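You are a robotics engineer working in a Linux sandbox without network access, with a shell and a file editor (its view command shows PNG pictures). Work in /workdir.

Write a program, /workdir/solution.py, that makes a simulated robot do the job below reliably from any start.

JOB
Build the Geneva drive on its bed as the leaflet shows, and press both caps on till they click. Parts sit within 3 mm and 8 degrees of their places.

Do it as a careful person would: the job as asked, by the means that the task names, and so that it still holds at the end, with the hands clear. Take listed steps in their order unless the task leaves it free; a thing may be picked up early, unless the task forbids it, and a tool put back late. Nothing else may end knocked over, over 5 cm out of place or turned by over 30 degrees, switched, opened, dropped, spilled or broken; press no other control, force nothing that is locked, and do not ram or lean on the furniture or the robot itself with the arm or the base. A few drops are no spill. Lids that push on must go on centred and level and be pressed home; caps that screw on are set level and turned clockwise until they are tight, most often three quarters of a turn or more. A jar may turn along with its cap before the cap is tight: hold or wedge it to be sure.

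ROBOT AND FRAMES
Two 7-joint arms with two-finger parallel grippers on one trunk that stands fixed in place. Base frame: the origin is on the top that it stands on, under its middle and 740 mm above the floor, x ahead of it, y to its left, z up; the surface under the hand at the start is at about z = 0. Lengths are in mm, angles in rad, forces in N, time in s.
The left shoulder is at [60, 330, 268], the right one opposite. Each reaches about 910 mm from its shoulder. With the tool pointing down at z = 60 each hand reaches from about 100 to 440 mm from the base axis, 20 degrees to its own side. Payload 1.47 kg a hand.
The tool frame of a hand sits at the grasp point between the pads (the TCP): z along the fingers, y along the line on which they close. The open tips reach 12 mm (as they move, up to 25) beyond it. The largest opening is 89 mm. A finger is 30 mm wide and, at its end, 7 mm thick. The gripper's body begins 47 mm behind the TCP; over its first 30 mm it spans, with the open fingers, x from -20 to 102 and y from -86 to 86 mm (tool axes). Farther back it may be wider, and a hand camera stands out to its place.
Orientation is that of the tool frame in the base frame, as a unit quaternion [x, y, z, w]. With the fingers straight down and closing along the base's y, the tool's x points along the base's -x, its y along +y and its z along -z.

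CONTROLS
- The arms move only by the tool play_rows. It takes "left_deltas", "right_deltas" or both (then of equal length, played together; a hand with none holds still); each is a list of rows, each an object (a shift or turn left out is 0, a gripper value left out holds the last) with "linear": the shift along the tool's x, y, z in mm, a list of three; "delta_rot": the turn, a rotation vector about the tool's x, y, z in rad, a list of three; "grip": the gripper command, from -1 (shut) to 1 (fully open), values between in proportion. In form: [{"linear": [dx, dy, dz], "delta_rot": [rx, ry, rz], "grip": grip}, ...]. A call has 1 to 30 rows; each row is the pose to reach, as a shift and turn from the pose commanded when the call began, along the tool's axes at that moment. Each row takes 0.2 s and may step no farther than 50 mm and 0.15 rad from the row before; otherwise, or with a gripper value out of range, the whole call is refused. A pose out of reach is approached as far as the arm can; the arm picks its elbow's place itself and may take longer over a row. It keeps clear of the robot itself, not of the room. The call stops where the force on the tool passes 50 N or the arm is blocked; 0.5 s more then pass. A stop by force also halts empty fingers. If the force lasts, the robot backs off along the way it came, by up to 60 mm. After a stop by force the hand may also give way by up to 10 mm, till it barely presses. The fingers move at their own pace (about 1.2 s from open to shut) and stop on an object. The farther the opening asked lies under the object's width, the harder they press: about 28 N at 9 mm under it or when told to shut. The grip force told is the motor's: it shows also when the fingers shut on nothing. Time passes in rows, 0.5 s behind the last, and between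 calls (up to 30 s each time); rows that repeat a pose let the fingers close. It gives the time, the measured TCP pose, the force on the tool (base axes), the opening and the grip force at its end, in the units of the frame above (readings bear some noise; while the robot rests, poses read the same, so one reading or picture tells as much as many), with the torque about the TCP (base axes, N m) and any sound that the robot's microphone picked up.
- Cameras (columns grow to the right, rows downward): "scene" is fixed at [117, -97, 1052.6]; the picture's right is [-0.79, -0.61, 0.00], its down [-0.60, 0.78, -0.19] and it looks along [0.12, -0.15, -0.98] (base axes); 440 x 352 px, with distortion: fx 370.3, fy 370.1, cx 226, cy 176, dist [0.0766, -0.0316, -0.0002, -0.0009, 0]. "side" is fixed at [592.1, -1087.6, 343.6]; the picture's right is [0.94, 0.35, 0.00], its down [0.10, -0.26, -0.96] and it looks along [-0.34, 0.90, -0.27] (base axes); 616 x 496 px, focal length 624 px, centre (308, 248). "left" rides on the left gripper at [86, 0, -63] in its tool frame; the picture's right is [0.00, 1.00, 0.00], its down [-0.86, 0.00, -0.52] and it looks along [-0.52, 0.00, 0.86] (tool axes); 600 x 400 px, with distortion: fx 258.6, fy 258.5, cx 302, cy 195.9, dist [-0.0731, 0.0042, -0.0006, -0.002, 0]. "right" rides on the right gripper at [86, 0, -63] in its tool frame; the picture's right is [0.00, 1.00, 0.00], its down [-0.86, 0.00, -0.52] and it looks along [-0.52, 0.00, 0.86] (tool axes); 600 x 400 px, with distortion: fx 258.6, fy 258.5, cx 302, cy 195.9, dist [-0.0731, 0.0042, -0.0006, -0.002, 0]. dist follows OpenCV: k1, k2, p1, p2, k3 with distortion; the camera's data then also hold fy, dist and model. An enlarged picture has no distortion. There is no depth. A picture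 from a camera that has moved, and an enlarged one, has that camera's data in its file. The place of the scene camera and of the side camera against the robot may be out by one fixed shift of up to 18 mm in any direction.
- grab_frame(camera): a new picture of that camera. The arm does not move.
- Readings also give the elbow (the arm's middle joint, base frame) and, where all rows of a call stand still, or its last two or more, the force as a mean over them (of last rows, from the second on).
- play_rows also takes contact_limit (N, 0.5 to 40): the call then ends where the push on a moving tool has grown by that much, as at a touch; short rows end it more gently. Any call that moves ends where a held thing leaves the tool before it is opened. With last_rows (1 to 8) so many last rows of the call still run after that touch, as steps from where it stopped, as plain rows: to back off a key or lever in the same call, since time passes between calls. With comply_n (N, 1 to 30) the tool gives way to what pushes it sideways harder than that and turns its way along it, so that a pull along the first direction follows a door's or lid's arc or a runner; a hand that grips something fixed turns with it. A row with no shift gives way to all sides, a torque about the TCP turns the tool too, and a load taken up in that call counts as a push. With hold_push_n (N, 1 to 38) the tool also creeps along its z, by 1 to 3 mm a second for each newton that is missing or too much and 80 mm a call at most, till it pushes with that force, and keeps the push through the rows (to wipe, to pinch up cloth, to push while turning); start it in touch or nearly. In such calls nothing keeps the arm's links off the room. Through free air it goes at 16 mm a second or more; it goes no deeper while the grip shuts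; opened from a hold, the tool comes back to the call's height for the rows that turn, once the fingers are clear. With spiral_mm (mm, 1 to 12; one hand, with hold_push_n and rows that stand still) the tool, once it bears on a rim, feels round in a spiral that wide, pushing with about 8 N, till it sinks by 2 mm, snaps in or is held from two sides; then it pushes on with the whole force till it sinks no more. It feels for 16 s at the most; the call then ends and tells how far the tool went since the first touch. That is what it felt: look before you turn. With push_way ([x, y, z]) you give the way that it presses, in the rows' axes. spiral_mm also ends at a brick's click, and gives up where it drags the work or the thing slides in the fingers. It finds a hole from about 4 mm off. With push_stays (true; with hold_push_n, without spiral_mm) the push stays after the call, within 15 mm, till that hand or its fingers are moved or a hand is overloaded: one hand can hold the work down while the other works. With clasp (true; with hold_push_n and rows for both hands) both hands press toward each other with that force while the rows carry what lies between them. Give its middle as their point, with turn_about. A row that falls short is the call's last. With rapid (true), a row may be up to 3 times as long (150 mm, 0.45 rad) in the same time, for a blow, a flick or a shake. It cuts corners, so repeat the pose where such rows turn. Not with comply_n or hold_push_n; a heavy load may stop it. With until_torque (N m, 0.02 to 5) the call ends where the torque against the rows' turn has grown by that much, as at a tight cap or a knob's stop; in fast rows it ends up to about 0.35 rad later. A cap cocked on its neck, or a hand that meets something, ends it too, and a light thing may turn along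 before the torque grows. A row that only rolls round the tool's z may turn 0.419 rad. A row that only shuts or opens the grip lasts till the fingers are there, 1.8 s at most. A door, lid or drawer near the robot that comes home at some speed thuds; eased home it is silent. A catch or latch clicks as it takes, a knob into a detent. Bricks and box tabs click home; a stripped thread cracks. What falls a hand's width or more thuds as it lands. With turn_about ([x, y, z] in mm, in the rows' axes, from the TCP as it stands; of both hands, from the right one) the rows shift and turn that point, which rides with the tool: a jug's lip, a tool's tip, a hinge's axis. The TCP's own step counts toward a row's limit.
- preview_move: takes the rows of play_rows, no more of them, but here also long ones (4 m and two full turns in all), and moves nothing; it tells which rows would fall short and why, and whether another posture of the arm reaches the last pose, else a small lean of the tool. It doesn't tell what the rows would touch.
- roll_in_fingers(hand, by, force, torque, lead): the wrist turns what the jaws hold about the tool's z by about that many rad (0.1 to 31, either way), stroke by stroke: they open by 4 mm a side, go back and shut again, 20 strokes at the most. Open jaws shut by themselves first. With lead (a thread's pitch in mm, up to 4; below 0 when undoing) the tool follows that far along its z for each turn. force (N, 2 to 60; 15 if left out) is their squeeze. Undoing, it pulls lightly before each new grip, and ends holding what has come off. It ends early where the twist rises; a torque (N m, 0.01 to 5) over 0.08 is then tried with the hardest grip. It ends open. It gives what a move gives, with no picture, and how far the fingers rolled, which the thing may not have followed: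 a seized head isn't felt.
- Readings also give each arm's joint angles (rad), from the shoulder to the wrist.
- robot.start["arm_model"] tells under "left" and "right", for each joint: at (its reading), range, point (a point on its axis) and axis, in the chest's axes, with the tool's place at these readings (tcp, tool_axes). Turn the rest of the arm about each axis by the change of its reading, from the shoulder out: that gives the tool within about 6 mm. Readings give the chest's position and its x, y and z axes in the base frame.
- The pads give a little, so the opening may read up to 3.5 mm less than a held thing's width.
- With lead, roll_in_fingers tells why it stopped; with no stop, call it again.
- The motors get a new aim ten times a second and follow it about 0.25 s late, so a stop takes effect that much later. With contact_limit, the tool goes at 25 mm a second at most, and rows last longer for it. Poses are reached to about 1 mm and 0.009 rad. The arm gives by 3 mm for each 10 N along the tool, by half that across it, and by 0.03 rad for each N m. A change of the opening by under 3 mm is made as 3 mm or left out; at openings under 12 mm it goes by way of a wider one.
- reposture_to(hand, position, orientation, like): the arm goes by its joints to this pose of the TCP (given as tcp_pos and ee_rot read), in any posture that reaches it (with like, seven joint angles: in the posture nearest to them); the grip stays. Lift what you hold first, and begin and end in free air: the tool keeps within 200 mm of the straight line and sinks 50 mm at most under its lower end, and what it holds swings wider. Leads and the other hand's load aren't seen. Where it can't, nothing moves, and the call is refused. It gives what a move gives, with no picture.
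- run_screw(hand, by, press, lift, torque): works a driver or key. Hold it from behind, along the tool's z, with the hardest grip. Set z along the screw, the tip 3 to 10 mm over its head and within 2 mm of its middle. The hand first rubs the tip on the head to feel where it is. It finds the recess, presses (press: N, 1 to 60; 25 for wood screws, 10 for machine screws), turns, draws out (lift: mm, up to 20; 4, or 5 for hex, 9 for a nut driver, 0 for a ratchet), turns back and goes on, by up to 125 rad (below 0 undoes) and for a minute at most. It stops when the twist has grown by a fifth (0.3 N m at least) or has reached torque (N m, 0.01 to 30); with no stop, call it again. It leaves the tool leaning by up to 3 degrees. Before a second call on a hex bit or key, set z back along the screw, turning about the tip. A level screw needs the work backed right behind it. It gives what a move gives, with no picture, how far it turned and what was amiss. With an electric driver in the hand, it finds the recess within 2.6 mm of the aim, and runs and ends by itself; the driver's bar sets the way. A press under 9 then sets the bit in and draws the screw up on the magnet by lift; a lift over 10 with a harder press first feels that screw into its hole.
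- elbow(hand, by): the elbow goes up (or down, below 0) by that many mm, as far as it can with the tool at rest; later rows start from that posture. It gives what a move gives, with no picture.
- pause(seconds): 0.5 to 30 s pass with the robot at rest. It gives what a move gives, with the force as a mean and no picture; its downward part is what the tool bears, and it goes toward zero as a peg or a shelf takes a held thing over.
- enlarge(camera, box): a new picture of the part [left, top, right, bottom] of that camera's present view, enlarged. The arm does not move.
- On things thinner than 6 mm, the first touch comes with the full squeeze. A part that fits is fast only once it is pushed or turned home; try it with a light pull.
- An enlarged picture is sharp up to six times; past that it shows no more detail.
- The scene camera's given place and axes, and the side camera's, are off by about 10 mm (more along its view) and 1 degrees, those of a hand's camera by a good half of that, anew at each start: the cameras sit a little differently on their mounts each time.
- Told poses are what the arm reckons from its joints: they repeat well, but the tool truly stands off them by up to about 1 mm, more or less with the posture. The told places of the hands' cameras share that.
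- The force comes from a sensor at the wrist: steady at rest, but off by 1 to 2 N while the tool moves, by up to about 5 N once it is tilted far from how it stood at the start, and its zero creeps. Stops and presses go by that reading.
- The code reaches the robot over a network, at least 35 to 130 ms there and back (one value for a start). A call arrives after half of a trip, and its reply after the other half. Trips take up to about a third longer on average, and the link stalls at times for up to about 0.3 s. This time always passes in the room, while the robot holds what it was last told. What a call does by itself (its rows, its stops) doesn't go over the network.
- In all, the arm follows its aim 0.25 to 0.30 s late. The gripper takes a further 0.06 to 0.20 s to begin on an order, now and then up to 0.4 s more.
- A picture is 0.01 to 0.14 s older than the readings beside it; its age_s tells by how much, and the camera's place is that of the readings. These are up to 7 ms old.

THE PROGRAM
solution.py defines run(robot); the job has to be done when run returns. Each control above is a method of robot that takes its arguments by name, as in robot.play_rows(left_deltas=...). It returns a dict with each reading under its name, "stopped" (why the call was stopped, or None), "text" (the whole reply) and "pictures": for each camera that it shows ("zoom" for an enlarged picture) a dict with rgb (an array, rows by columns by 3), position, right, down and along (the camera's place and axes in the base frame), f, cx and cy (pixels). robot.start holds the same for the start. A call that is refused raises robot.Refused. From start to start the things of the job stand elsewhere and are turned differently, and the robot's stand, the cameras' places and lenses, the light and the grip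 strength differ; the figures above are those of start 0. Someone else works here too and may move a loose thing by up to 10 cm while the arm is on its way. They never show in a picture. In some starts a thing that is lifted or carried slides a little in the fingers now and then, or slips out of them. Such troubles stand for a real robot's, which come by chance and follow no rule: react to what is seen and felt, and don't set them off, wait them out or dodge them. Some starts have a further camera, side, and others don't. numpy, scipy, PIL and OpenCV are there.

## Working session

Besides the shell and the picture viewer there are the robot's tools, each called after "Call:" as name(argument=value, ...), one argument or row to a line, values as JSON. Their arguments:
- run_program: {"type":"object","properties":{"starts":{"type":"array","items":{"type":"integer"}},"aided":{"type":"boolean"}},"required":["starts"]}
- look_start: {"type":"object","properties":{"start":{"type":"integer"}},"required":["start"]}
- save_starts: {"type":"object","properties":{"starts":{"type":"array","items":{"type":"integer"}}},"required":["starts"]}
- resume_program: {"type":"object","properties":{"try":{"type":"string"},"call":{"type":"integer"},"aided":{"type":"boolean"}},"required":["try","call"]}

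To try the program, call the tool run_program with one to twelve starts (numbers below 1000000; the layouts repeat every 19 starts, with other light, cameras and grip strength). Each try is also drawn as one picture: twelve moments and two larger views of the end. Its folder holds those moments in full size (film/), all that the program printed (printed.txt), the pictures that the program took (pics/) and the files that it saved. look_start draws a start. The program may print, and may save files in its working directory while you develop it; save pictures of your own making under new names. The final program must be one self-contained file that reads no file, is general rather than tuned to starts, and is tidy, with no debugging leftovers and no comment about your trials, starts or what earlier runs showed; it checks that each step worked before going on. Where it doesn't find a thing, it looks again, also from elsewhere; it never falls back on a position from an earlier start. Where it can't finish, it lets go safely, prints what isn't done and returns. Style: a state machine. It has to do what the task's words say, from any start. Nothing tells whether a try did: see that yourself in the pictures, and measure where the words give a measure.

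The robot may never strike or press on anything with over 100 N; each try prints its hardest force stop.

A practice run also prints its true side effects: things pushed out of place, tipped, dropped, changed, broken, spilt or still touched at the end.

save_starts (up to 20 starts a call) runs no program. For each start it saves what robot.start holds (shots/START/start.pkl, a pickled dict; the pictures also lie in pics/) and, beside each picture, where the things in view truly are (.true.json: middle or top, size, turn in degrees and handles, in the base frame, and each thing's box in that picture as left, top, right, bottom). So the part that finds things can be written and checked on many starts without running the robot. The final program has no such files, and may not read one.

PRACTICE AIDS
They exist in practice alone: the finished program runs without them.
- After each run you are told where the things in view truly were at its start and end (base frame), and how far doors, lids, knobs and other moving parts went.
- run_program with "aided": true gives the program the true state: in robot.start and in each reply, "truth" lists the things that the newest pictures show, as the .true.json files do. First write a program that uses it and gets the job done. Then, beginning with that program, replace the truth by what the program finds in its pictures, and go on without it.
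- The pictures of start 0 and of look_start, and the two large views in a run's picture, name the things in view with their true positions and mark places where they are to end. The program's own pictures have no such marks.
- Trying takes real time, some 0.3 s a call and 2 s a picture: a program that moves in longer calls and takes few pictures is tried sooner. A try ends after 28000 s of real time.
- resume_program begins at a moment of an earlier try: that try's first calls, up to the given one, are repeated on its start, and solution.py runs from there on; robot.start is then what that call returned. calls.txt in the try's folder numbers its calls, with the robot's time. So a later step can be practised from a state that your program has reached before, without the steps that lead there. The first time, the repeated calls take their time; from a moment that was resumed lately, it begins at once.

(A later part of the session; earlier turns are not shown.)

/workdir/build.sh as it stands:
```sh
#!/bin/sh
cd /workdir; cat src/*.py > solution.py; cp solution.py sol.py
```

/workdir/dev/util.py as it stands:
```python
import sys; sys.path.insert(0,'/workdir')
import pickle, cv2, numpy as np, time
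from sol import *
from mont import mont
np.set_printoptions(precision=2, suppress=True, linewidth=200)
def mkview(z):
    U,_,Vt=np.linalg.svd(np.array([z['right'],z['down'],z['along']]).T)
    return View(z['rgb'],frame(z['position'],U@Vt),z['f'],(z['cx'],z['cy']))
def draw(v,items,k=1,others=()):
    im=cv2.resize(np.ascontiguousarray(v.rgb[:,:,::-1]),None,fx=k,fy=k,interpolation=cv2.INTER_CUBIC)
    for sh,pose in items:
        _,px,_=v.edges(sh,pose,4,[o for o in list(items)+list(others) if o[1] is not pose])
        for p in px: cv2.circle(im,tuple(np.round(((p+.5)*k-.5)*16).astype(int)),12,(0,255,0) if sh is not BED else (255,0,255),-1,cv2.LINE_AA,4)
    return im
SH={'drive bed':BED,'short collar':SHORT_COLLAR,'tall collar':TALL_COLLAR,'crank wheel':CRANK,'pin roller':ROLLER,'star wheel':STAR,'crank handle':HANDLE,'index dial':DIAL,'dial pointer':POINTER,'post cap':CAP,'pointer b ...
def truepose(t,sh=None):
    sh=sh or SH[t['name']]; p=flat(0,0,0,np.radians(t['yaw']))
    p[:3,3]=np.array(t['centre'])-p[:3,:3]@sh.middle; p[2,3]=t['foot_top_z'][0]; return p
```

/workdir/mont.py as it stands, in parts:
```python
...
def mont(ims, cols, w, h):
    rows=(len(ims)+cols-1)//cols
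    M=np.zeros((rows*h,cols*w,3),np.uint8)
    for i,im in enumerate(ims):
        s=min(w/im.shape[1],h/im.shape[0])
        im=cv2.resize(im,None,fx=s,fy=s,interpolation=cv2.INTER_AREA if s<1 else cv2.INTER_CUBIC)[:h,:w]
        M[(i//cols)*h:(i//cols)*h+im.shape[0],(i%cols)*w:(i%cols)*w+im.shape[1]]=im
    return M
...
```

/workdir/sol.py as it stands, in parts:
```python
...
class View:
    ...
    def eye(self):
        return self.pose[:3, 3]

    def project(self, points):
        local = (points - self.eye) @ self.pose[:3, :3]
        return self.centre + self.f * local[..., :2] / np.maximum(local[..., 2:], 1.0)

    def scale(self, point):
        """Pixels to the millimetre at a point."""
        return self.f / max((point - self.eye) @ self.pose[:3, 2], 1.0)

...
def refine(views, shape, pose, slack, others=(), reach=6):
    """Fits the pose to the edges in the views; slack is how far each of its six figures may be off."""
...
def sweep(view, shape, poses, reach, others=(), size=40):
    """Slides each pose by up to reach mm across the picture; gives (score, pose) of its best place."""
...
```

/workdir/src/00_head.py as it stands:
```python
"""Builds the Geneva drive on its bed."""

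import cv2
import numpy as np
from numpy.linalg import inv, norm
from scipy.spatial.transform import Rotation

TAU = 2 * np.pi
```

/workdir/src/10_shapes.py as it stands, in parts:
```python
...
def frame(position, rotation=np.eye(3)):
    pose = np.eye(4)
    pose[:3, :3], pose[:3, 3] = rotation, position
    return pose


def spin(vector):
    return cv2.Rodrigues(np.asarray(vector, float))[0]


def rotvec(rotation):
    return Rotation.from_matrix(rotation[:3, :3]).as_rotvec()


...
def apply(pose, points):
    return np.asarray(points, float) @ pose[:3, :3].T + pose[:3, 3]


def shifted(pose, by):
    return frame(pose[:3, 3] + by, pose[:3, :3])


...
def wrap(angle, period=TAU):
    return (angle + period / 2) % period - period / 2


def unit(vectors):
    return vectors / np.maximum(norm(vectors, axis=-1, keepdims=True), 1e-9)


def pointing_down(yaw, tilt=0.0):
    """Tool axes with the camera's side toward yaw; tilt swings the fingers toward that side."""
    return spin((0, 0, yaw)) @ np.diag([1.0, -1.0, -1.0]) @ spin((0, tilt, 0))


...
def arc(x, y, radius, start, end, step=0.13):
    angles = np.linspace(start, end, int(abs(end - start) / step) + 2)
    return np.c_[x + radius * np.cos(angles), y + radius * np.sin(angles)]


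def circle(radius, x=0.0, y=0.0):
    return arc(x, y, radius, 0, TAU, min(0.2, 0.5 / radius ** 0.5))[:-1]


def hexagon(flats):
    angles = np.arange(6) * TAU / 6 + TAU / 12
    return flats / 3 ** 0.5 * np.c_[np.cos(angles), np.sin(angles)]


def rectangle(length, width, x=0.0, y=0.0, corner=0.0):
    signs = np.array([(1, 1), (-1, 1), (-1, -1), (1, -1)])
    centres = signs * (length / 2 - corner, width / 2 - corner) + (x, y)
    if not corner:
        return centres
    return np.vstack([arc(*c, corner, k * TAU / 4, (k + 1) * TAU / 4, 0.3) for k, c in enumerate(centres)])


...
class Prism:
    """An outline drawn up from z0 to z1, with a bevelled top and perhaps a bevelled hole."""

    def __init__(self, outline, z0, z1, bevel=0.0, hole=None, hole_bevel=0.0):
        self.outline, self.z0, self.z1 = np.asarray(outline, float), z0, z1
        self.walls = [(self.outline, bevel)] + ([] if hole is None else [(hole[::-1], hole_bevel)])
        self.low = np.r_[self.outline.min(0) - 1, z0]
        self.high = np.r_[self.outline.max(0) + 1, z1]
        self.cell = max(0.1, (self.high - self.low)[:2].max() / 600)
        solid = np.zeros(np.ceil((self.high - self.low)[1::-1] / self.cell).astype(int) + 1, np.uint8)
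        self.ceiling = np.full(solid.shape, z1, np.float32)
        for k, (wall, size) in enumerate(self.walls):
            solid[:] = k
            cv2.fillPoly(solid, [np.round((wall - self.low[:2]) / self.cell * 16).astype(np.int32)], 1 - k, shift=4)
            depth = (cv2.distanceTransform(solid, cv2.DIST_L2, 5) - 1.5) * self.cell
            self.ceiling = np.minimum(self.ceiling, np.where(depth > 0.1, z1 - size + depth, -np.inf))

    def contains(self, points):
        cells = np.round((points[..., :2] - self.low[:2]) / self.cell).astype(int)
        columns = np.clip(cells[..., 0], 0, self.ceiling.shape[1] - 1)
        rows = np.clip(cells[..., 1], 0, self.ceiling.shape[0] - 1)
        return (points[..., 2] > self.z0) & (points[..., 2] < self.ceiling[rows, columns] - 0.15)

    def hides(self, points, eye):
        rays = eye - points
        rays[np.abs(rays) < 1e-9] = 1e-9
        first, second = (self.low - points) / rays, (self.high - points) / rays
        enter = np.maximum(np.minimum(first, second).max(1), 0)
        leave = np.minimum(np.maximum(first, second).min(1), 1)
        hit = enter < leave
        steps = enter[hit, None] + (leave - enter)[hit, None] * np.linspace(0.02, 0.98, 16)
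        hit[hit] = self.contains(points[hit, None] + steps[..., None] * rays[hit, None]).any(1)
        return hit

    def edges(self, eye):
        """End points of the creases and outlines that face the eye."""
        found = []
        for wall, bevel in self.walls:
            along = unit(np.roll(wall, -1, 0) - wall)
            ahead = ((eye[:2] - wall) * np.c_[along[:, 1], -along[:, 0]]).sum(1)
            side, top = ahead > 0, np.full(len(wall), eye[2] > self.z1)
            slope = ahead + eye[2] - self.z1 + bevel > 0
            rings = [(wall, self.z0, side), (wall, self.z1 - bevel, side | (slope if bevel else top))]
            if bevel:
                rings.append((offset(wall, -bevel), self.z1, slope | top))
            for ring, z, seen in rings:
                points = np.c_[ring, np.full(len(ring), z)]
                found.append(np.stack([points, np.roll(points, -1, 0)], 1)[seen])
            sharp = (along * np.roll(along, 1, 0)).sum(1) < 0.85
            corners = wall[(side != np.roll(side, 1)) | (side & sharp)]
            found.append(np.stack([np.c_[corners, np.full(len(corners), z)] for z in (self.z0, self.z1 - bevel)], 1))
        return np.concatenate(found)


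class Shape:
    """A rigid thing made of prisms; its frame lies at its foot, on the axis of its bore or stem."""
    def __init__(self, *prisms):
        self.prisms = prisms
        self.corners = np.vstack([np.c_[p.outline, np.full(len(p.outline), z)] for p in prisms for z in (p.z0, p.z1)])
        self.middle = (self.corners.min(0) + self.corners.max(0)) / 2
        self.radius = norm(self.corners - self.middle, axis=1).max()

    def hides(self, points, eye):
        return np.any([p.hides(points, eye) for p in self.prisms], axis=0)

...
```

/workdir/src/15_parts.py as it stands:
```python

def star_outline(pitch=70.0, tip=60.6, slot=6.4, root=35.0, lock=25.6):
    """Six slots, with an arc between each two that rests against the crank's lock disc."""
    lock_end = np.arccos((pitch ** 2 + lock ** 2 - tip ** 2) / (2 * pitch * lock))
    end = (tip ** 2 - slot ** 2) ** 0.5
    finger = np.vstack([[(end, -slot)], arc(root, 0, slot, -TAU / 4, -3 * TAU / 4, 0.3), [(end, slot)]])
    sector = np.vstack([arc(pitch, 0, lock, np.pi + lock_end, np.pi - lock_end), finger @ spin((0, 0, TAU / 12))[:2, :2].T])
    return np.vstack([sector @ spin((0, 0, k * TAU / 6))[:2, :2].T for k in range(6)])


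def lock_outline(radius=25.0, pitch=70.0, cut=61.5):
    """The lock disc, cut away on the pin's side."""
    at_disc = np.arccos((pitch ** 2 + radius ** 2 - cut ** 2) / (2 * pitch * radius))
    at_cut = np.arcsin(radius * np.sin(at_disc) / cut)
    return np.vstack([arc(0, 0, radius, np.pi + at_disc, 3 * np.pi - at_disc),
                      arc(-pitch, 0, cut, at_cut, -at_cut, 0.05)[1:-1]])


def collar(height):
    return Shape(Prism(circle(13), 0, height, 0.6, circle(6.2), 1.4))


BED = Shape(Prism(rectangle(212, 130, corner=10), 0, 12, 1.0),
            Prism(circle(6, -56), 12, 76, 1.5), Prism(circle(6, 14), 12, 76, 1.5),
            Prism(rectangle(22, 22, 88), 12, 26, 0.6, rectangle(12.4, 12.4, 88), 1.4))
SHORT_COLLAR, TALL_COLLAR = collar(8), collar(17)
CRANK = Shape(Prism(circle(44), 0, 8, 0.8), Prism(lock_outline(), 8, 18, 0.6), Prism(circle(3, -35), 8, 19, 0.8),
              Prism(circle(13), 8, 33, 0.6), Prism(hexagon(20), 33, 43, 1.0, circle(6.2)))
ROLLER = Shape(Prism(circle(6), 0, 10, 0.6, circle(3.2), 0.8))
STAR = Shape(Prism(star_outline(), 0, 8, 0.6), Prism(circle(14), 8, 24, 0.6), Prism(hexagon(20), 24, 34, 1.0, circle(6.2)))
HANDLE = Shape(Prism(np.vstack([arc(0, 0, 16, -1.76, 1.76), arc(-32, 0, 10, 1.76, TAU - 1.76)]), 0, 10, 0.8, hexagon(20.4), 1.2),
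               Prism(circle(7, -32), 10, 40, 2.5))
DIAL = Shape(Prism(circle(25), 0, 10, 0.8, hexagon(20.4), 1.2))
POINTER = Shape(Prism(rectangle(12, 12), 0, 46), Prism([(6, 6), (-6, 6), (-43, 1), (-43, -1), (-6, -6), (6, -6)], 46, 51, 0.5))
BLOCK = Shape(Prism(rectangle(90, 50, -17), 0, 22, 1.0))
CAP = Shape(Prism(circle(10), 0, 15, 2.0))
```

View /workdir/v/z.png

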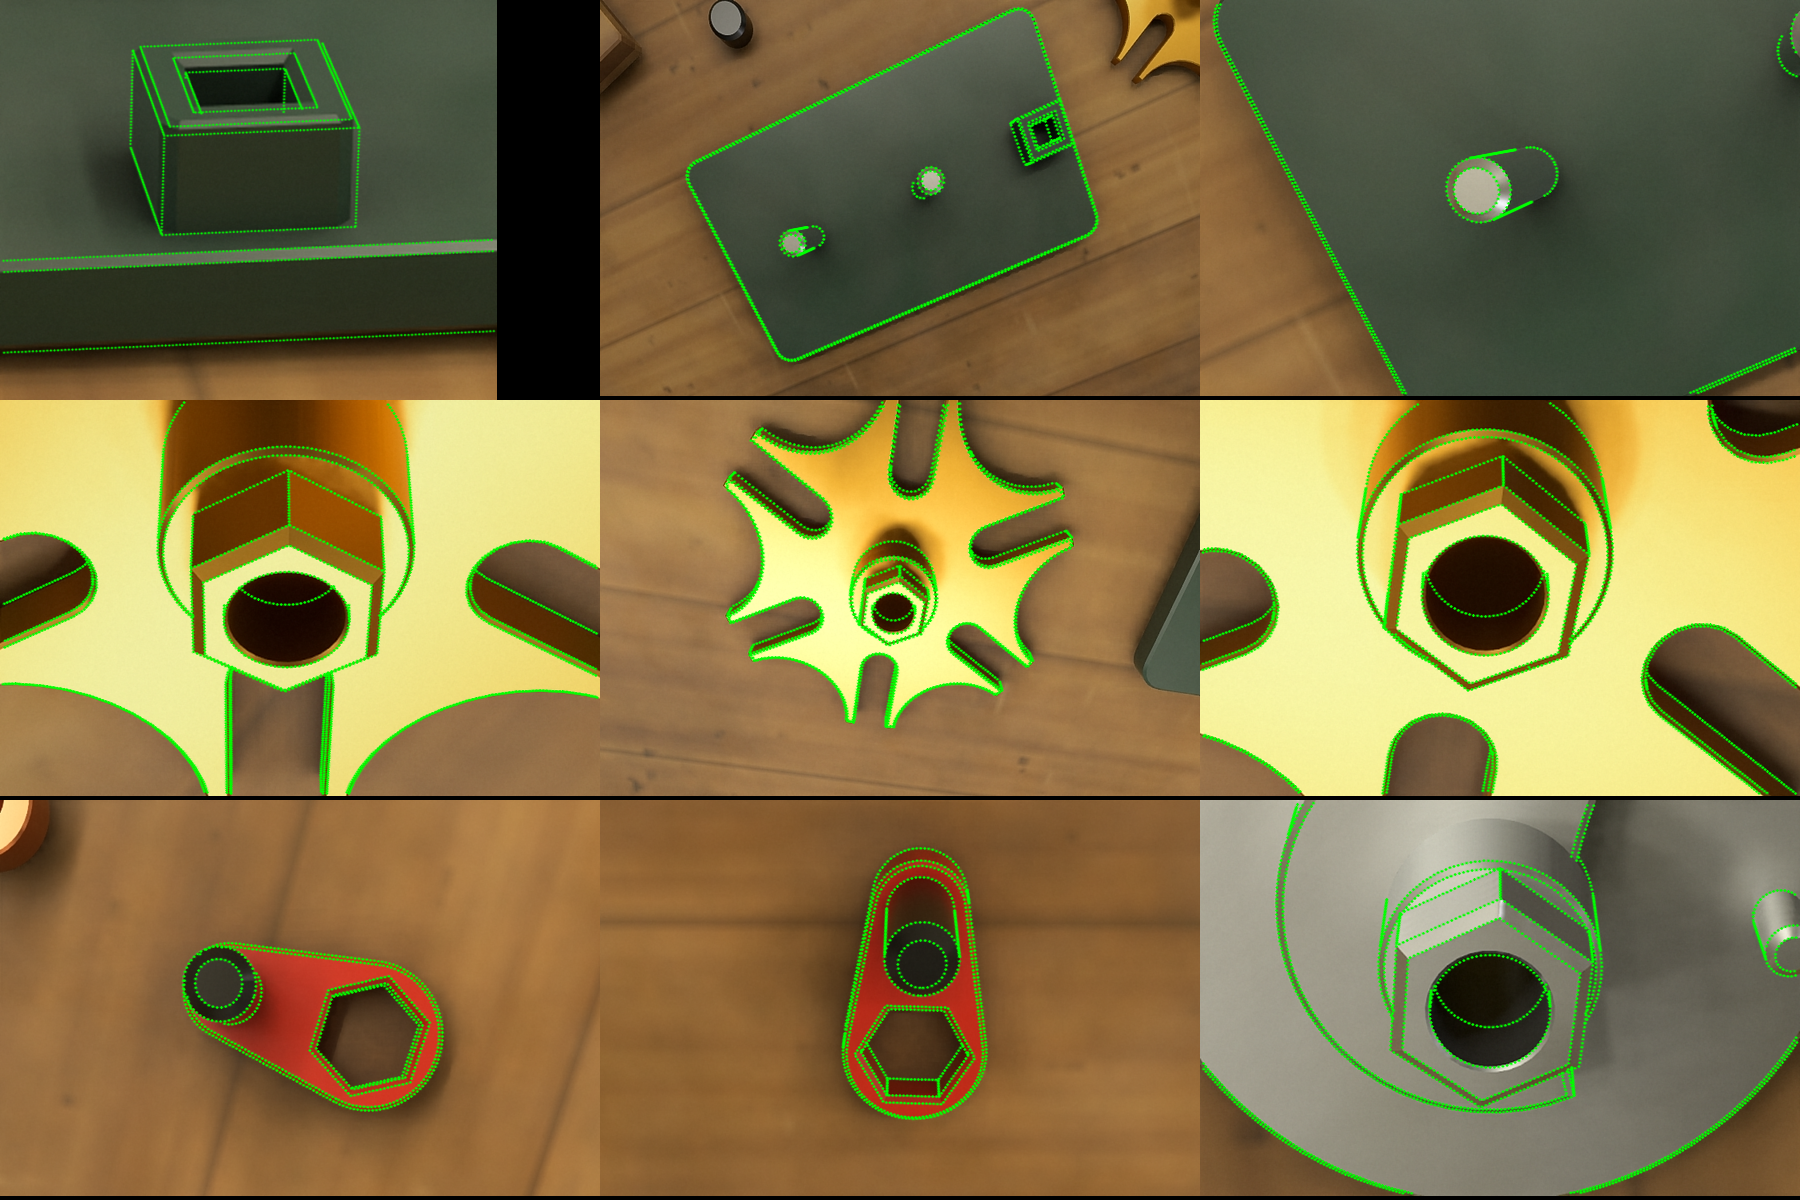

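```bash
cd /workdir
python3 - <<'E'
s=open('src/10_shapes.py').read()
s=s.replace('''    def __init__(self, outline, z0, z1, bevel=0.0, hole=None, hole_bevel=0.0):
        self.outline, self.z0, self.z1 = np.asarray(outline, float), z0, z1
        self.walls = [(self.outline, bevel)] + ([] if hole is None else [(hole[::-1], hole_bevel)])
''','''    def __init__(self, outline, z0, z1, bevel=0.0, hole=None, hole_bevel=0.0):
        self.outline, self.z0, self.z1 = np.asarray(outline, float), z0, z1
        self.walls = [(self.outline, bevel, z0)] + ([] if hole is None else [(hole[::-1], hole_bevel, 0)])
''').replace("for k, (wall, size) in enumerate(self.walls):","for k, (wall, size, _) in enumerate(self.walls):").replace("for wall, bevel in self.walls:","for wall, bevel, foot in self.walls:").replace("rings = [(wall, self.z0, side),","rings = [(wall, foot, side),").replace("for z in (self.z0, self.z1 - bevel)], 1))","for z in (foot, self.z1 - bevel)], 1))")
s=s.replace('''    def hides(self, points, eye):
        return np.any(''','''    @cached_property
    def cloud(self):
        """Points all over the surface, for keeping clear of it."""
        gap = max(3.0, self.radius / 16)
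        points = []
        for prism in self.prisms:
            rim = np.vstack([np.linspace(a, b, int(norm(b - a) / gap) + 2)[:-1]
                             for a, b in zip(prism.outline, np.roll(prism.outline, -1, 0))])
            levels = np.linspace(prism.z0, prism.z1, int((prism.z1 - prism.z0) / 10) + 2)
            points += [np.c_[rim, np.full(len(rim), z)] for z in levels] + [prism.top_points(1.5 * gap)]
        return np.vstack(points)

    def hides(self, points, eye):
        return np.any(''')
s=s.replace('''    def hides(self, points, eye):
        rays =''','''    def top_points(self, gap):
        grid = np.mgrid[self.low[0] + gap / 2:self.high[0]:gap, self.low[1] + gap / 2:self.high[1]:gap].reshape(2, -1).T
        points = np.c_[grid, np.full(len(grid), self.z1)]
        return points[self.contains(points - (0, 0, 0.2))]

    def hides(self, points, eye):
        rays =''')
open('src/10_shapes.py','w').write(s)
s=open('src/15_parts.py').read()
s=s[:s.index('def collar')].replace("slot=6.4, root=35.0, lock=25.6","slot=6.55, root=34.4, lock=25.2").replace("radius=25.0","radius=24.5")+'''def collar(height):
    return Shape(Prism(circle(13), 0, height, 0.6, circle(6.25), 1.25))


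def hex_end(z):
    return Prism(hexagon(20), z, z + 10, 1.25, circle(6.25), 0.4)


CRANK_POST, STAR_POST, SOCKET = -52.8, 17.2, 88.0
BED = Shape(Prism(rectangle(212, 130, corner=10), 3, 15, 1.0),
            Prism(circle(6, CRANK_POST), 15, 76, 1.8), Prism(circle(6, STAR_POST), 15, 76, 1.8),
            Prism(rectangle(24, 24, SOCKET, corner=1.5), 15, 30, 0.8, rectangle(12.6, 12.6, SOCKET), 1.4))
SHORT_COLLAR, TALL_COLLAR = collar(8), collar(17)
CRANK = Shape(Prism(circle(44), 0, 8, 0.8), Prism(lock_outline(), 8, 19, 0.8), Prism(circle(3, -35), 8, 20, 1.0),
              Prism(circle(12), 18.9, 33, 0.6), hex_end(33))
ROLLER = Shape(Prism(circle(6), 0, 10, 0.5, circle(3.2), 0.8))
STAR = Shape(Prism(star_outline(), 0, 8, 0.5), Prism(circle(14), 8, 24, 0.6), hex_end(24))
HANDLE = Shape(Prism(np.vstack([arc(0, 0, 16, -1.76, 1.76), arc(-32, 0, 10, 1.76, TAU - 1.76)]), 0, 10, 0.8,
                     hexagon(20.6), 1.25), Prism(circle(7, -32), 10, 40, 2.5))
DIAL = Shape(Prism(circle(25), 0, 10, 0.8, hexagon(20.6), 1.25))
POINTER = Shape(Prism(rectangle(11.9, 11.9), 0, 46),
                Prism([(6, 6), (-6, 6), (-43, 1), (-43, -1), (-6, -6), (6, -6)], 46, 51, 0.5))
BLOCK = Shape(Prism(rectangle(90, 50, -20), 0, 22, 1.0))
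CAP = Shape(Prism(circle(10), 0, 15, 2.0))
'''
open('src/15_parts.py','w').write(s)
s=open('src/00_head.py').read().replace("import cv2","from functools import cache, cached_property\n\nimport cv2")
open('src/00_head.py','w').write(s)
E
cat > src/30_arm.py <<'E'


# ------------------------------------------------------------------ the robot's body

WIDEST = 89.0
MAST = np.array([(0, 0, 25, 55), (0, 0, 70, 45), (45, 0, 100, 35), (0, 0, 100, 35), (-50, 0, 105, 35)]
                + [(-0.2 * (z - 100), 0, z, 25) for z in range(130, 900, 30)], float)


def tip_reach(opening):
    """How far the fingertips stand beyond the tool's centre; they swing back as the jaws open."""
    return np.interp(opening, (0, 20, 30, 40, 50, 60, 70, 80, 89), (24.5, 24.5, 24, 23, 21.7, 20, 17.8, 15, 12.2))


@cache
def hand_shape(opening):
    """The gripper in its tool frame."""
    tip, half = tip_reach(opening), opening / 2
    boxes = [(-20, 20, -60, 60, -77, -47), (-38, 38, -62, 62, -175, -77), (-62, -30, -20, 20, -120, -70),
             (68, 102, -16, 16, -82, -47), (30, 72, -8, 8, -115, -70)]
    for side in (-1, 1):
        for width, inner, outer, z0, z1 in ((15, half, half + 7, tip - 42, tip), (10, half + 5, half + 14, tip - 50, tip - 8),
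                                            (14, half + 2, half + 24, tip - 60, tip - 35), (12, half, max(half + 42, 60), -70, tip - 52)):
            boxes.append((-width, width, *sorted((side * inner, side * outer)), z0, z1))
    return Shape(*(Prism(rectangle(x1 - x0, y1 - y0, (x0 + x1) / 2, (y0 + y1) / 2), z0, z1) for x0, x1, y0, y1, z0, z1 in boxes))


def gap_to_boxes(shape, pose, balls):
    """The least distance between a shape's bounding boxes and some balls (x, y, z, radius)."""
    balls = balls[norm(balls[:, :3] - apply(pose, shape.middle), axis=1) < shape.radius + balls[:, 3] + 30]
    points = (balls[:, None, :3] - pose[:3, 3]) @ pose[:3, :3]
    beyond = np.abs(points - shape.boxes[0]) - shape.boxes[1]
    distance = norm(np.maximum(beyond, 0), axis=2) + np.minimum(beyond.max(2), 0)
    return (distance - balls[:, 3:]).min(initial=30.0)


def gap_between(first, second):
    return (cdist(first[:, :3], second[:, :3]) - first[:, 3:] - second[:, 3]).min(initial=1e3)


class Linkage:
    """One arm's joints."""

    def __init__(self, model, chest):
        self.at = np.array(model["at"])
        self.low, self.high = np.array(model["range"]).T
        self.points, self.axes = np.array(model["point"]) + chest, unit(np.array(model["axis"]))
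        self.tool = frame(np.array(model["tcp"]) + chest, Rotation.from_matrix(np.array(model["tool_axes"]).T).as_matrix())
        self.shoulder = self.points[0]
        self.column = np.array([(*self.shoulder[:2], z, 63 if z < 30 else 55) for z in range(0, 280, 30)])

    def forward(self, joints):
        pose, points, axes = np.eye(4), np.empty((7, 3)), np.empty((7, 3))
        for k, (point, axis) in enumerate(zip(self.points, self.axes)):
            points[k], axes[k] = pose[:3, :3] @ point + pose[:3, 3], pose[:3, :3] @ axis
            turn = spin(axis * (joints[k] - self.at[k]))
            pose = pose @ frame(point - turn @ point, turn)
        return pose @ self.tool, points, axes

    def solve(self, pose, joints, upright=False):
        """Joints near the given ones that reach the pose, with the elbow on top if upright; else None."""
        joints = np.array(joints, float)
        for _ in range(25):
            tool, points, axes = self.forward(joints)
            error = np.r_[(pose[:3, 3] - tool[:3, 3]) / 300, cv2.Rodrigues(pose[:3, :3] @ tool[:3, :3].T)[0][:, 0]]
            jacobian = np.r_[np.cross(axes, tool[:3, 3] - points).T / 300, axes.T]
            if upright:
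                error, jacobian = np.r_[error, -joints[2]], np.r_[jacobian, np.eye(7)[2:3]]
            if np.abs(error).max() < 1e-3:
                return joints if ((joints > self.low + 0.12) & (joints < self.high - 0.12)).all() else None
            step = jacobian.T @ np.linalg.solve(jacobian @ jacobian.T + 1e-4 * np.eye(len(error)), error)
            joints += step * min(1.0, 0.5 / np.abs(step).max())
        return None

    def polar(self, pose):
        """A tool pose as bearing and distance from the shoulder, height, yaw against the bearing, and lean."""
        east, north, _ = pose[:3, 3] - self.shoulder
        bearing = np.arctan2(north, east)
        yaw = np.arctan2(pose[0, 1], -pose[1, 1])
        return np.r_[bearing, np.hypot(east, north), pose[2, 3], wrap(yaw - bearing), rotvec(pointing_down(yaw).T @ pose[:3, :3])]

    def from_polar(self, polar):
        bearing, distance, z, yaw = polar[:4]
        position = self.shoulder + distance * np.array([np.cos(bearing), np.sin(bearing), 0])
        return frame((*position[:2], z), pointing_down(yaw + bearing) @ spin(polar[4:]))

    def posture(self, pose):
        """The joints for a pose with the elbow on top, or None."""
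        bearing, distance, _, yaw = self.polar(pose)[:4]
        sense = np.sign(self.axes[0, 2])
        seed = (sense * bearing, (distance - 400) / 260, 0, 1.9 - (distance - 450) / 270, 0, 1.0, -sense * yaw)
        return self.solve(pose, seed, upright=True)

    def balls(self, joints):
        """Balls that cover the upper arm, the forearm and the wrist, in that order."""
        tool, points, axes = self.forward(joints)
        along = unit(points[4] - points[3]) @ axes[4] * axes[4]
        runs = [(points[1] + side * axes[1], points[3] + side * axes[3], 52) for side in (-50, 50)]
        runs += [(points[3] + side * axes[3], points[4] - 230 * unit(along) + side * axes[3], 48) for side in (-50, 50)]
        runs += [(points[4] - 230 * unit(along) + side * axes[3], points[4] + side * axes[5], 42) for side in (-40, 40)]
        runs += [(points[5], apply(tool, (0, 0, -255)), 48), (apply(tool, (0, 0, -255)), apply(tool, (0, 0, -165)), 46)]
        return np.vstack([np.c_[np.linspace(a, b, 6), np.full(6, radius)] for a, b, radius in runs])
E
python3 - <<'E'
s=open('/workdir/src/10_shapes.py').read()
s=s.replace('''        self.radius = norm(self.corners - self.middle, axis=1).max()
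''','''        self.radius = norm(self.corners - self.middle, axis=1).max()
        low, high = np.array([(p.low + (1, 1, 0), p.high - (1, 1, 0)) for p in prisms]).transpose(1, 0, 2)
        self.boxes = (low + high) / 2, (high - low) / 2
''')
s=s.replace('''        self.cell = max(0.1, (self.high - self.low)[:2].max() / 600)
        solid = np.zeros(np.ceil((self.high - self.low)[1::-1] / self.cell).astype(int) + 1, np.uint8)
        self.ceiling = np.full(solid.shape, z1, np.float32)
''','''        self.cell = max(0.1, (self.high - self.low)[:2].max() / 600)

    @cached_property
    def ceiling(self):
        """A map of the height of the top."""
        solid = np.zeros(np.ceil((self.high - self.low)[1::-1] / self.cell).astype(int) + 1, np.uint8)
        heights = np.full(solid.shape, self.z1, np.float32)
''').replace('''            self.ceiling = np.minimum(self.ceiling, np.where(depth > 0.1, z1 - size + depth, -np.inf))
''','''            heights = np.minimum(heights, np.where(depth > 0.1, self.z1 - size + depth, -np.inf))
        return heights
''')
open('/workdir/src/10_shapes.py','w').write(s)
s=open('/workdir/src/00_head.py').read().replace("from scipy.spatial.transform","from scipy.spatial.distance import cdist\nfrom scipy.spatial.transform")
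open('/workdir/src/00_head.py','w').write(s)
E
./build.sh; cat > dev/g2.py <<'E'
from util import *
P=pickle.load(open('runs/007_start3/pics.pkl','rb')); st=pickle.load(open('shots/3/start.pkl','rb'))
L={h:Linkage(st['arm_model'][h],np.array(st['chest position'])) for h in ('left','right')}
for h in L:
    for p,yaw in (((400,-100,30),0),((400,100,300),2),((300,0,30),-2),((700,-330 if h=='right' else 330,30),1)):
        print(h,L[h].posture(frame(p,pointing_down(yaw))))
# align side camera with the bed
z=P[9]; v=mkview(z); t=[t for t in z['truth'] if t['name']=='drive bed'][0]; p=truepose(t); p[2,3]=0
q=sweep(v,BED,[p],35)[0][1]; c=apply(p,BED.middle); q=shifted(p,v.pose[:3,:2]@(v.project(apply(q,BED.middle))-v.project(c))/v.scale(c))
q=refine([mkview(z) for z in P[9:13]],BED,q,[10,10,10,.02,.02,.02],reach=8); C=p@inv(q); print(C)
ims=[]
def balls(im,v,B,col):
    for b in B: cv2.circle(im,tuple(v.project(b[:3]).astype(int)),int(b[3]*v.scale(b[:3])),col,1,cv2.LINE_AA)
for i in (41,48,49,50,40,44):
    z=P[i]; v=mkview(z); s=P[48]['st'] if i>48 else z['st']
    if z['cam']=='side':
        v.pose=C@v.pose; s=P[i-1]['st'] if i<48 else None
    if s is None: tool=frame([380,-540,50],pointing_down(1.2+np.pi/2)); o=0
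    else: tool=frame(s['right_tcp_pos'],Rotation.from_quat(s['right_ee_rot']).as_matrix()); o=round(s['right_opening'])
    im=draw(v,[(hand_shape(o),tool)])
    if i in(49,50):
        balls(im,v,MAST,(0,0,255)); balls(im,v,L['left'].column,(0,0,255)); balls(im,v,L['right'].balls(L['right'].posture(tool)),(255,0,0)); balls(im,v,L['left'].balls(L['left'].posture(frame([250,520,420],pointing_down(np.pi*.97)))),(255,0,0))
    ims.append(im)
cv2.imwrite('v/z.png',mont(ims,3,616,496))
E
python3 dev/g2.py
```

```text
left [ 0.9   0.54 -0.    1.92  0.    0.69  0.9 ]
left [ 0.6  -0.23  0.    2.08 -0.    1.3   2.6 ]
left [ 0.94  0.19 -0.    2.48  0.    0.47 -1.06]
left [0.   0.81 0.   1.44 0.   0.89 1.  ]
right [ 0.59  0.19  0.    2.47 -0.    0.48  0.59]
right [ 0.9   0.24  0.    1.53  0.    1.37 -1.1 ]
right None
right [-0.    0.81  0.    1.44 -0.    0.89 -1.  ]
[[ 1.   -0.01  0.01 -4.47]
 [ 0.01  1.    0.01  1.72]
 [-0.01 -0.01  1.   -3.01]
 [ 0.    0.    0.    1.  ]]
```

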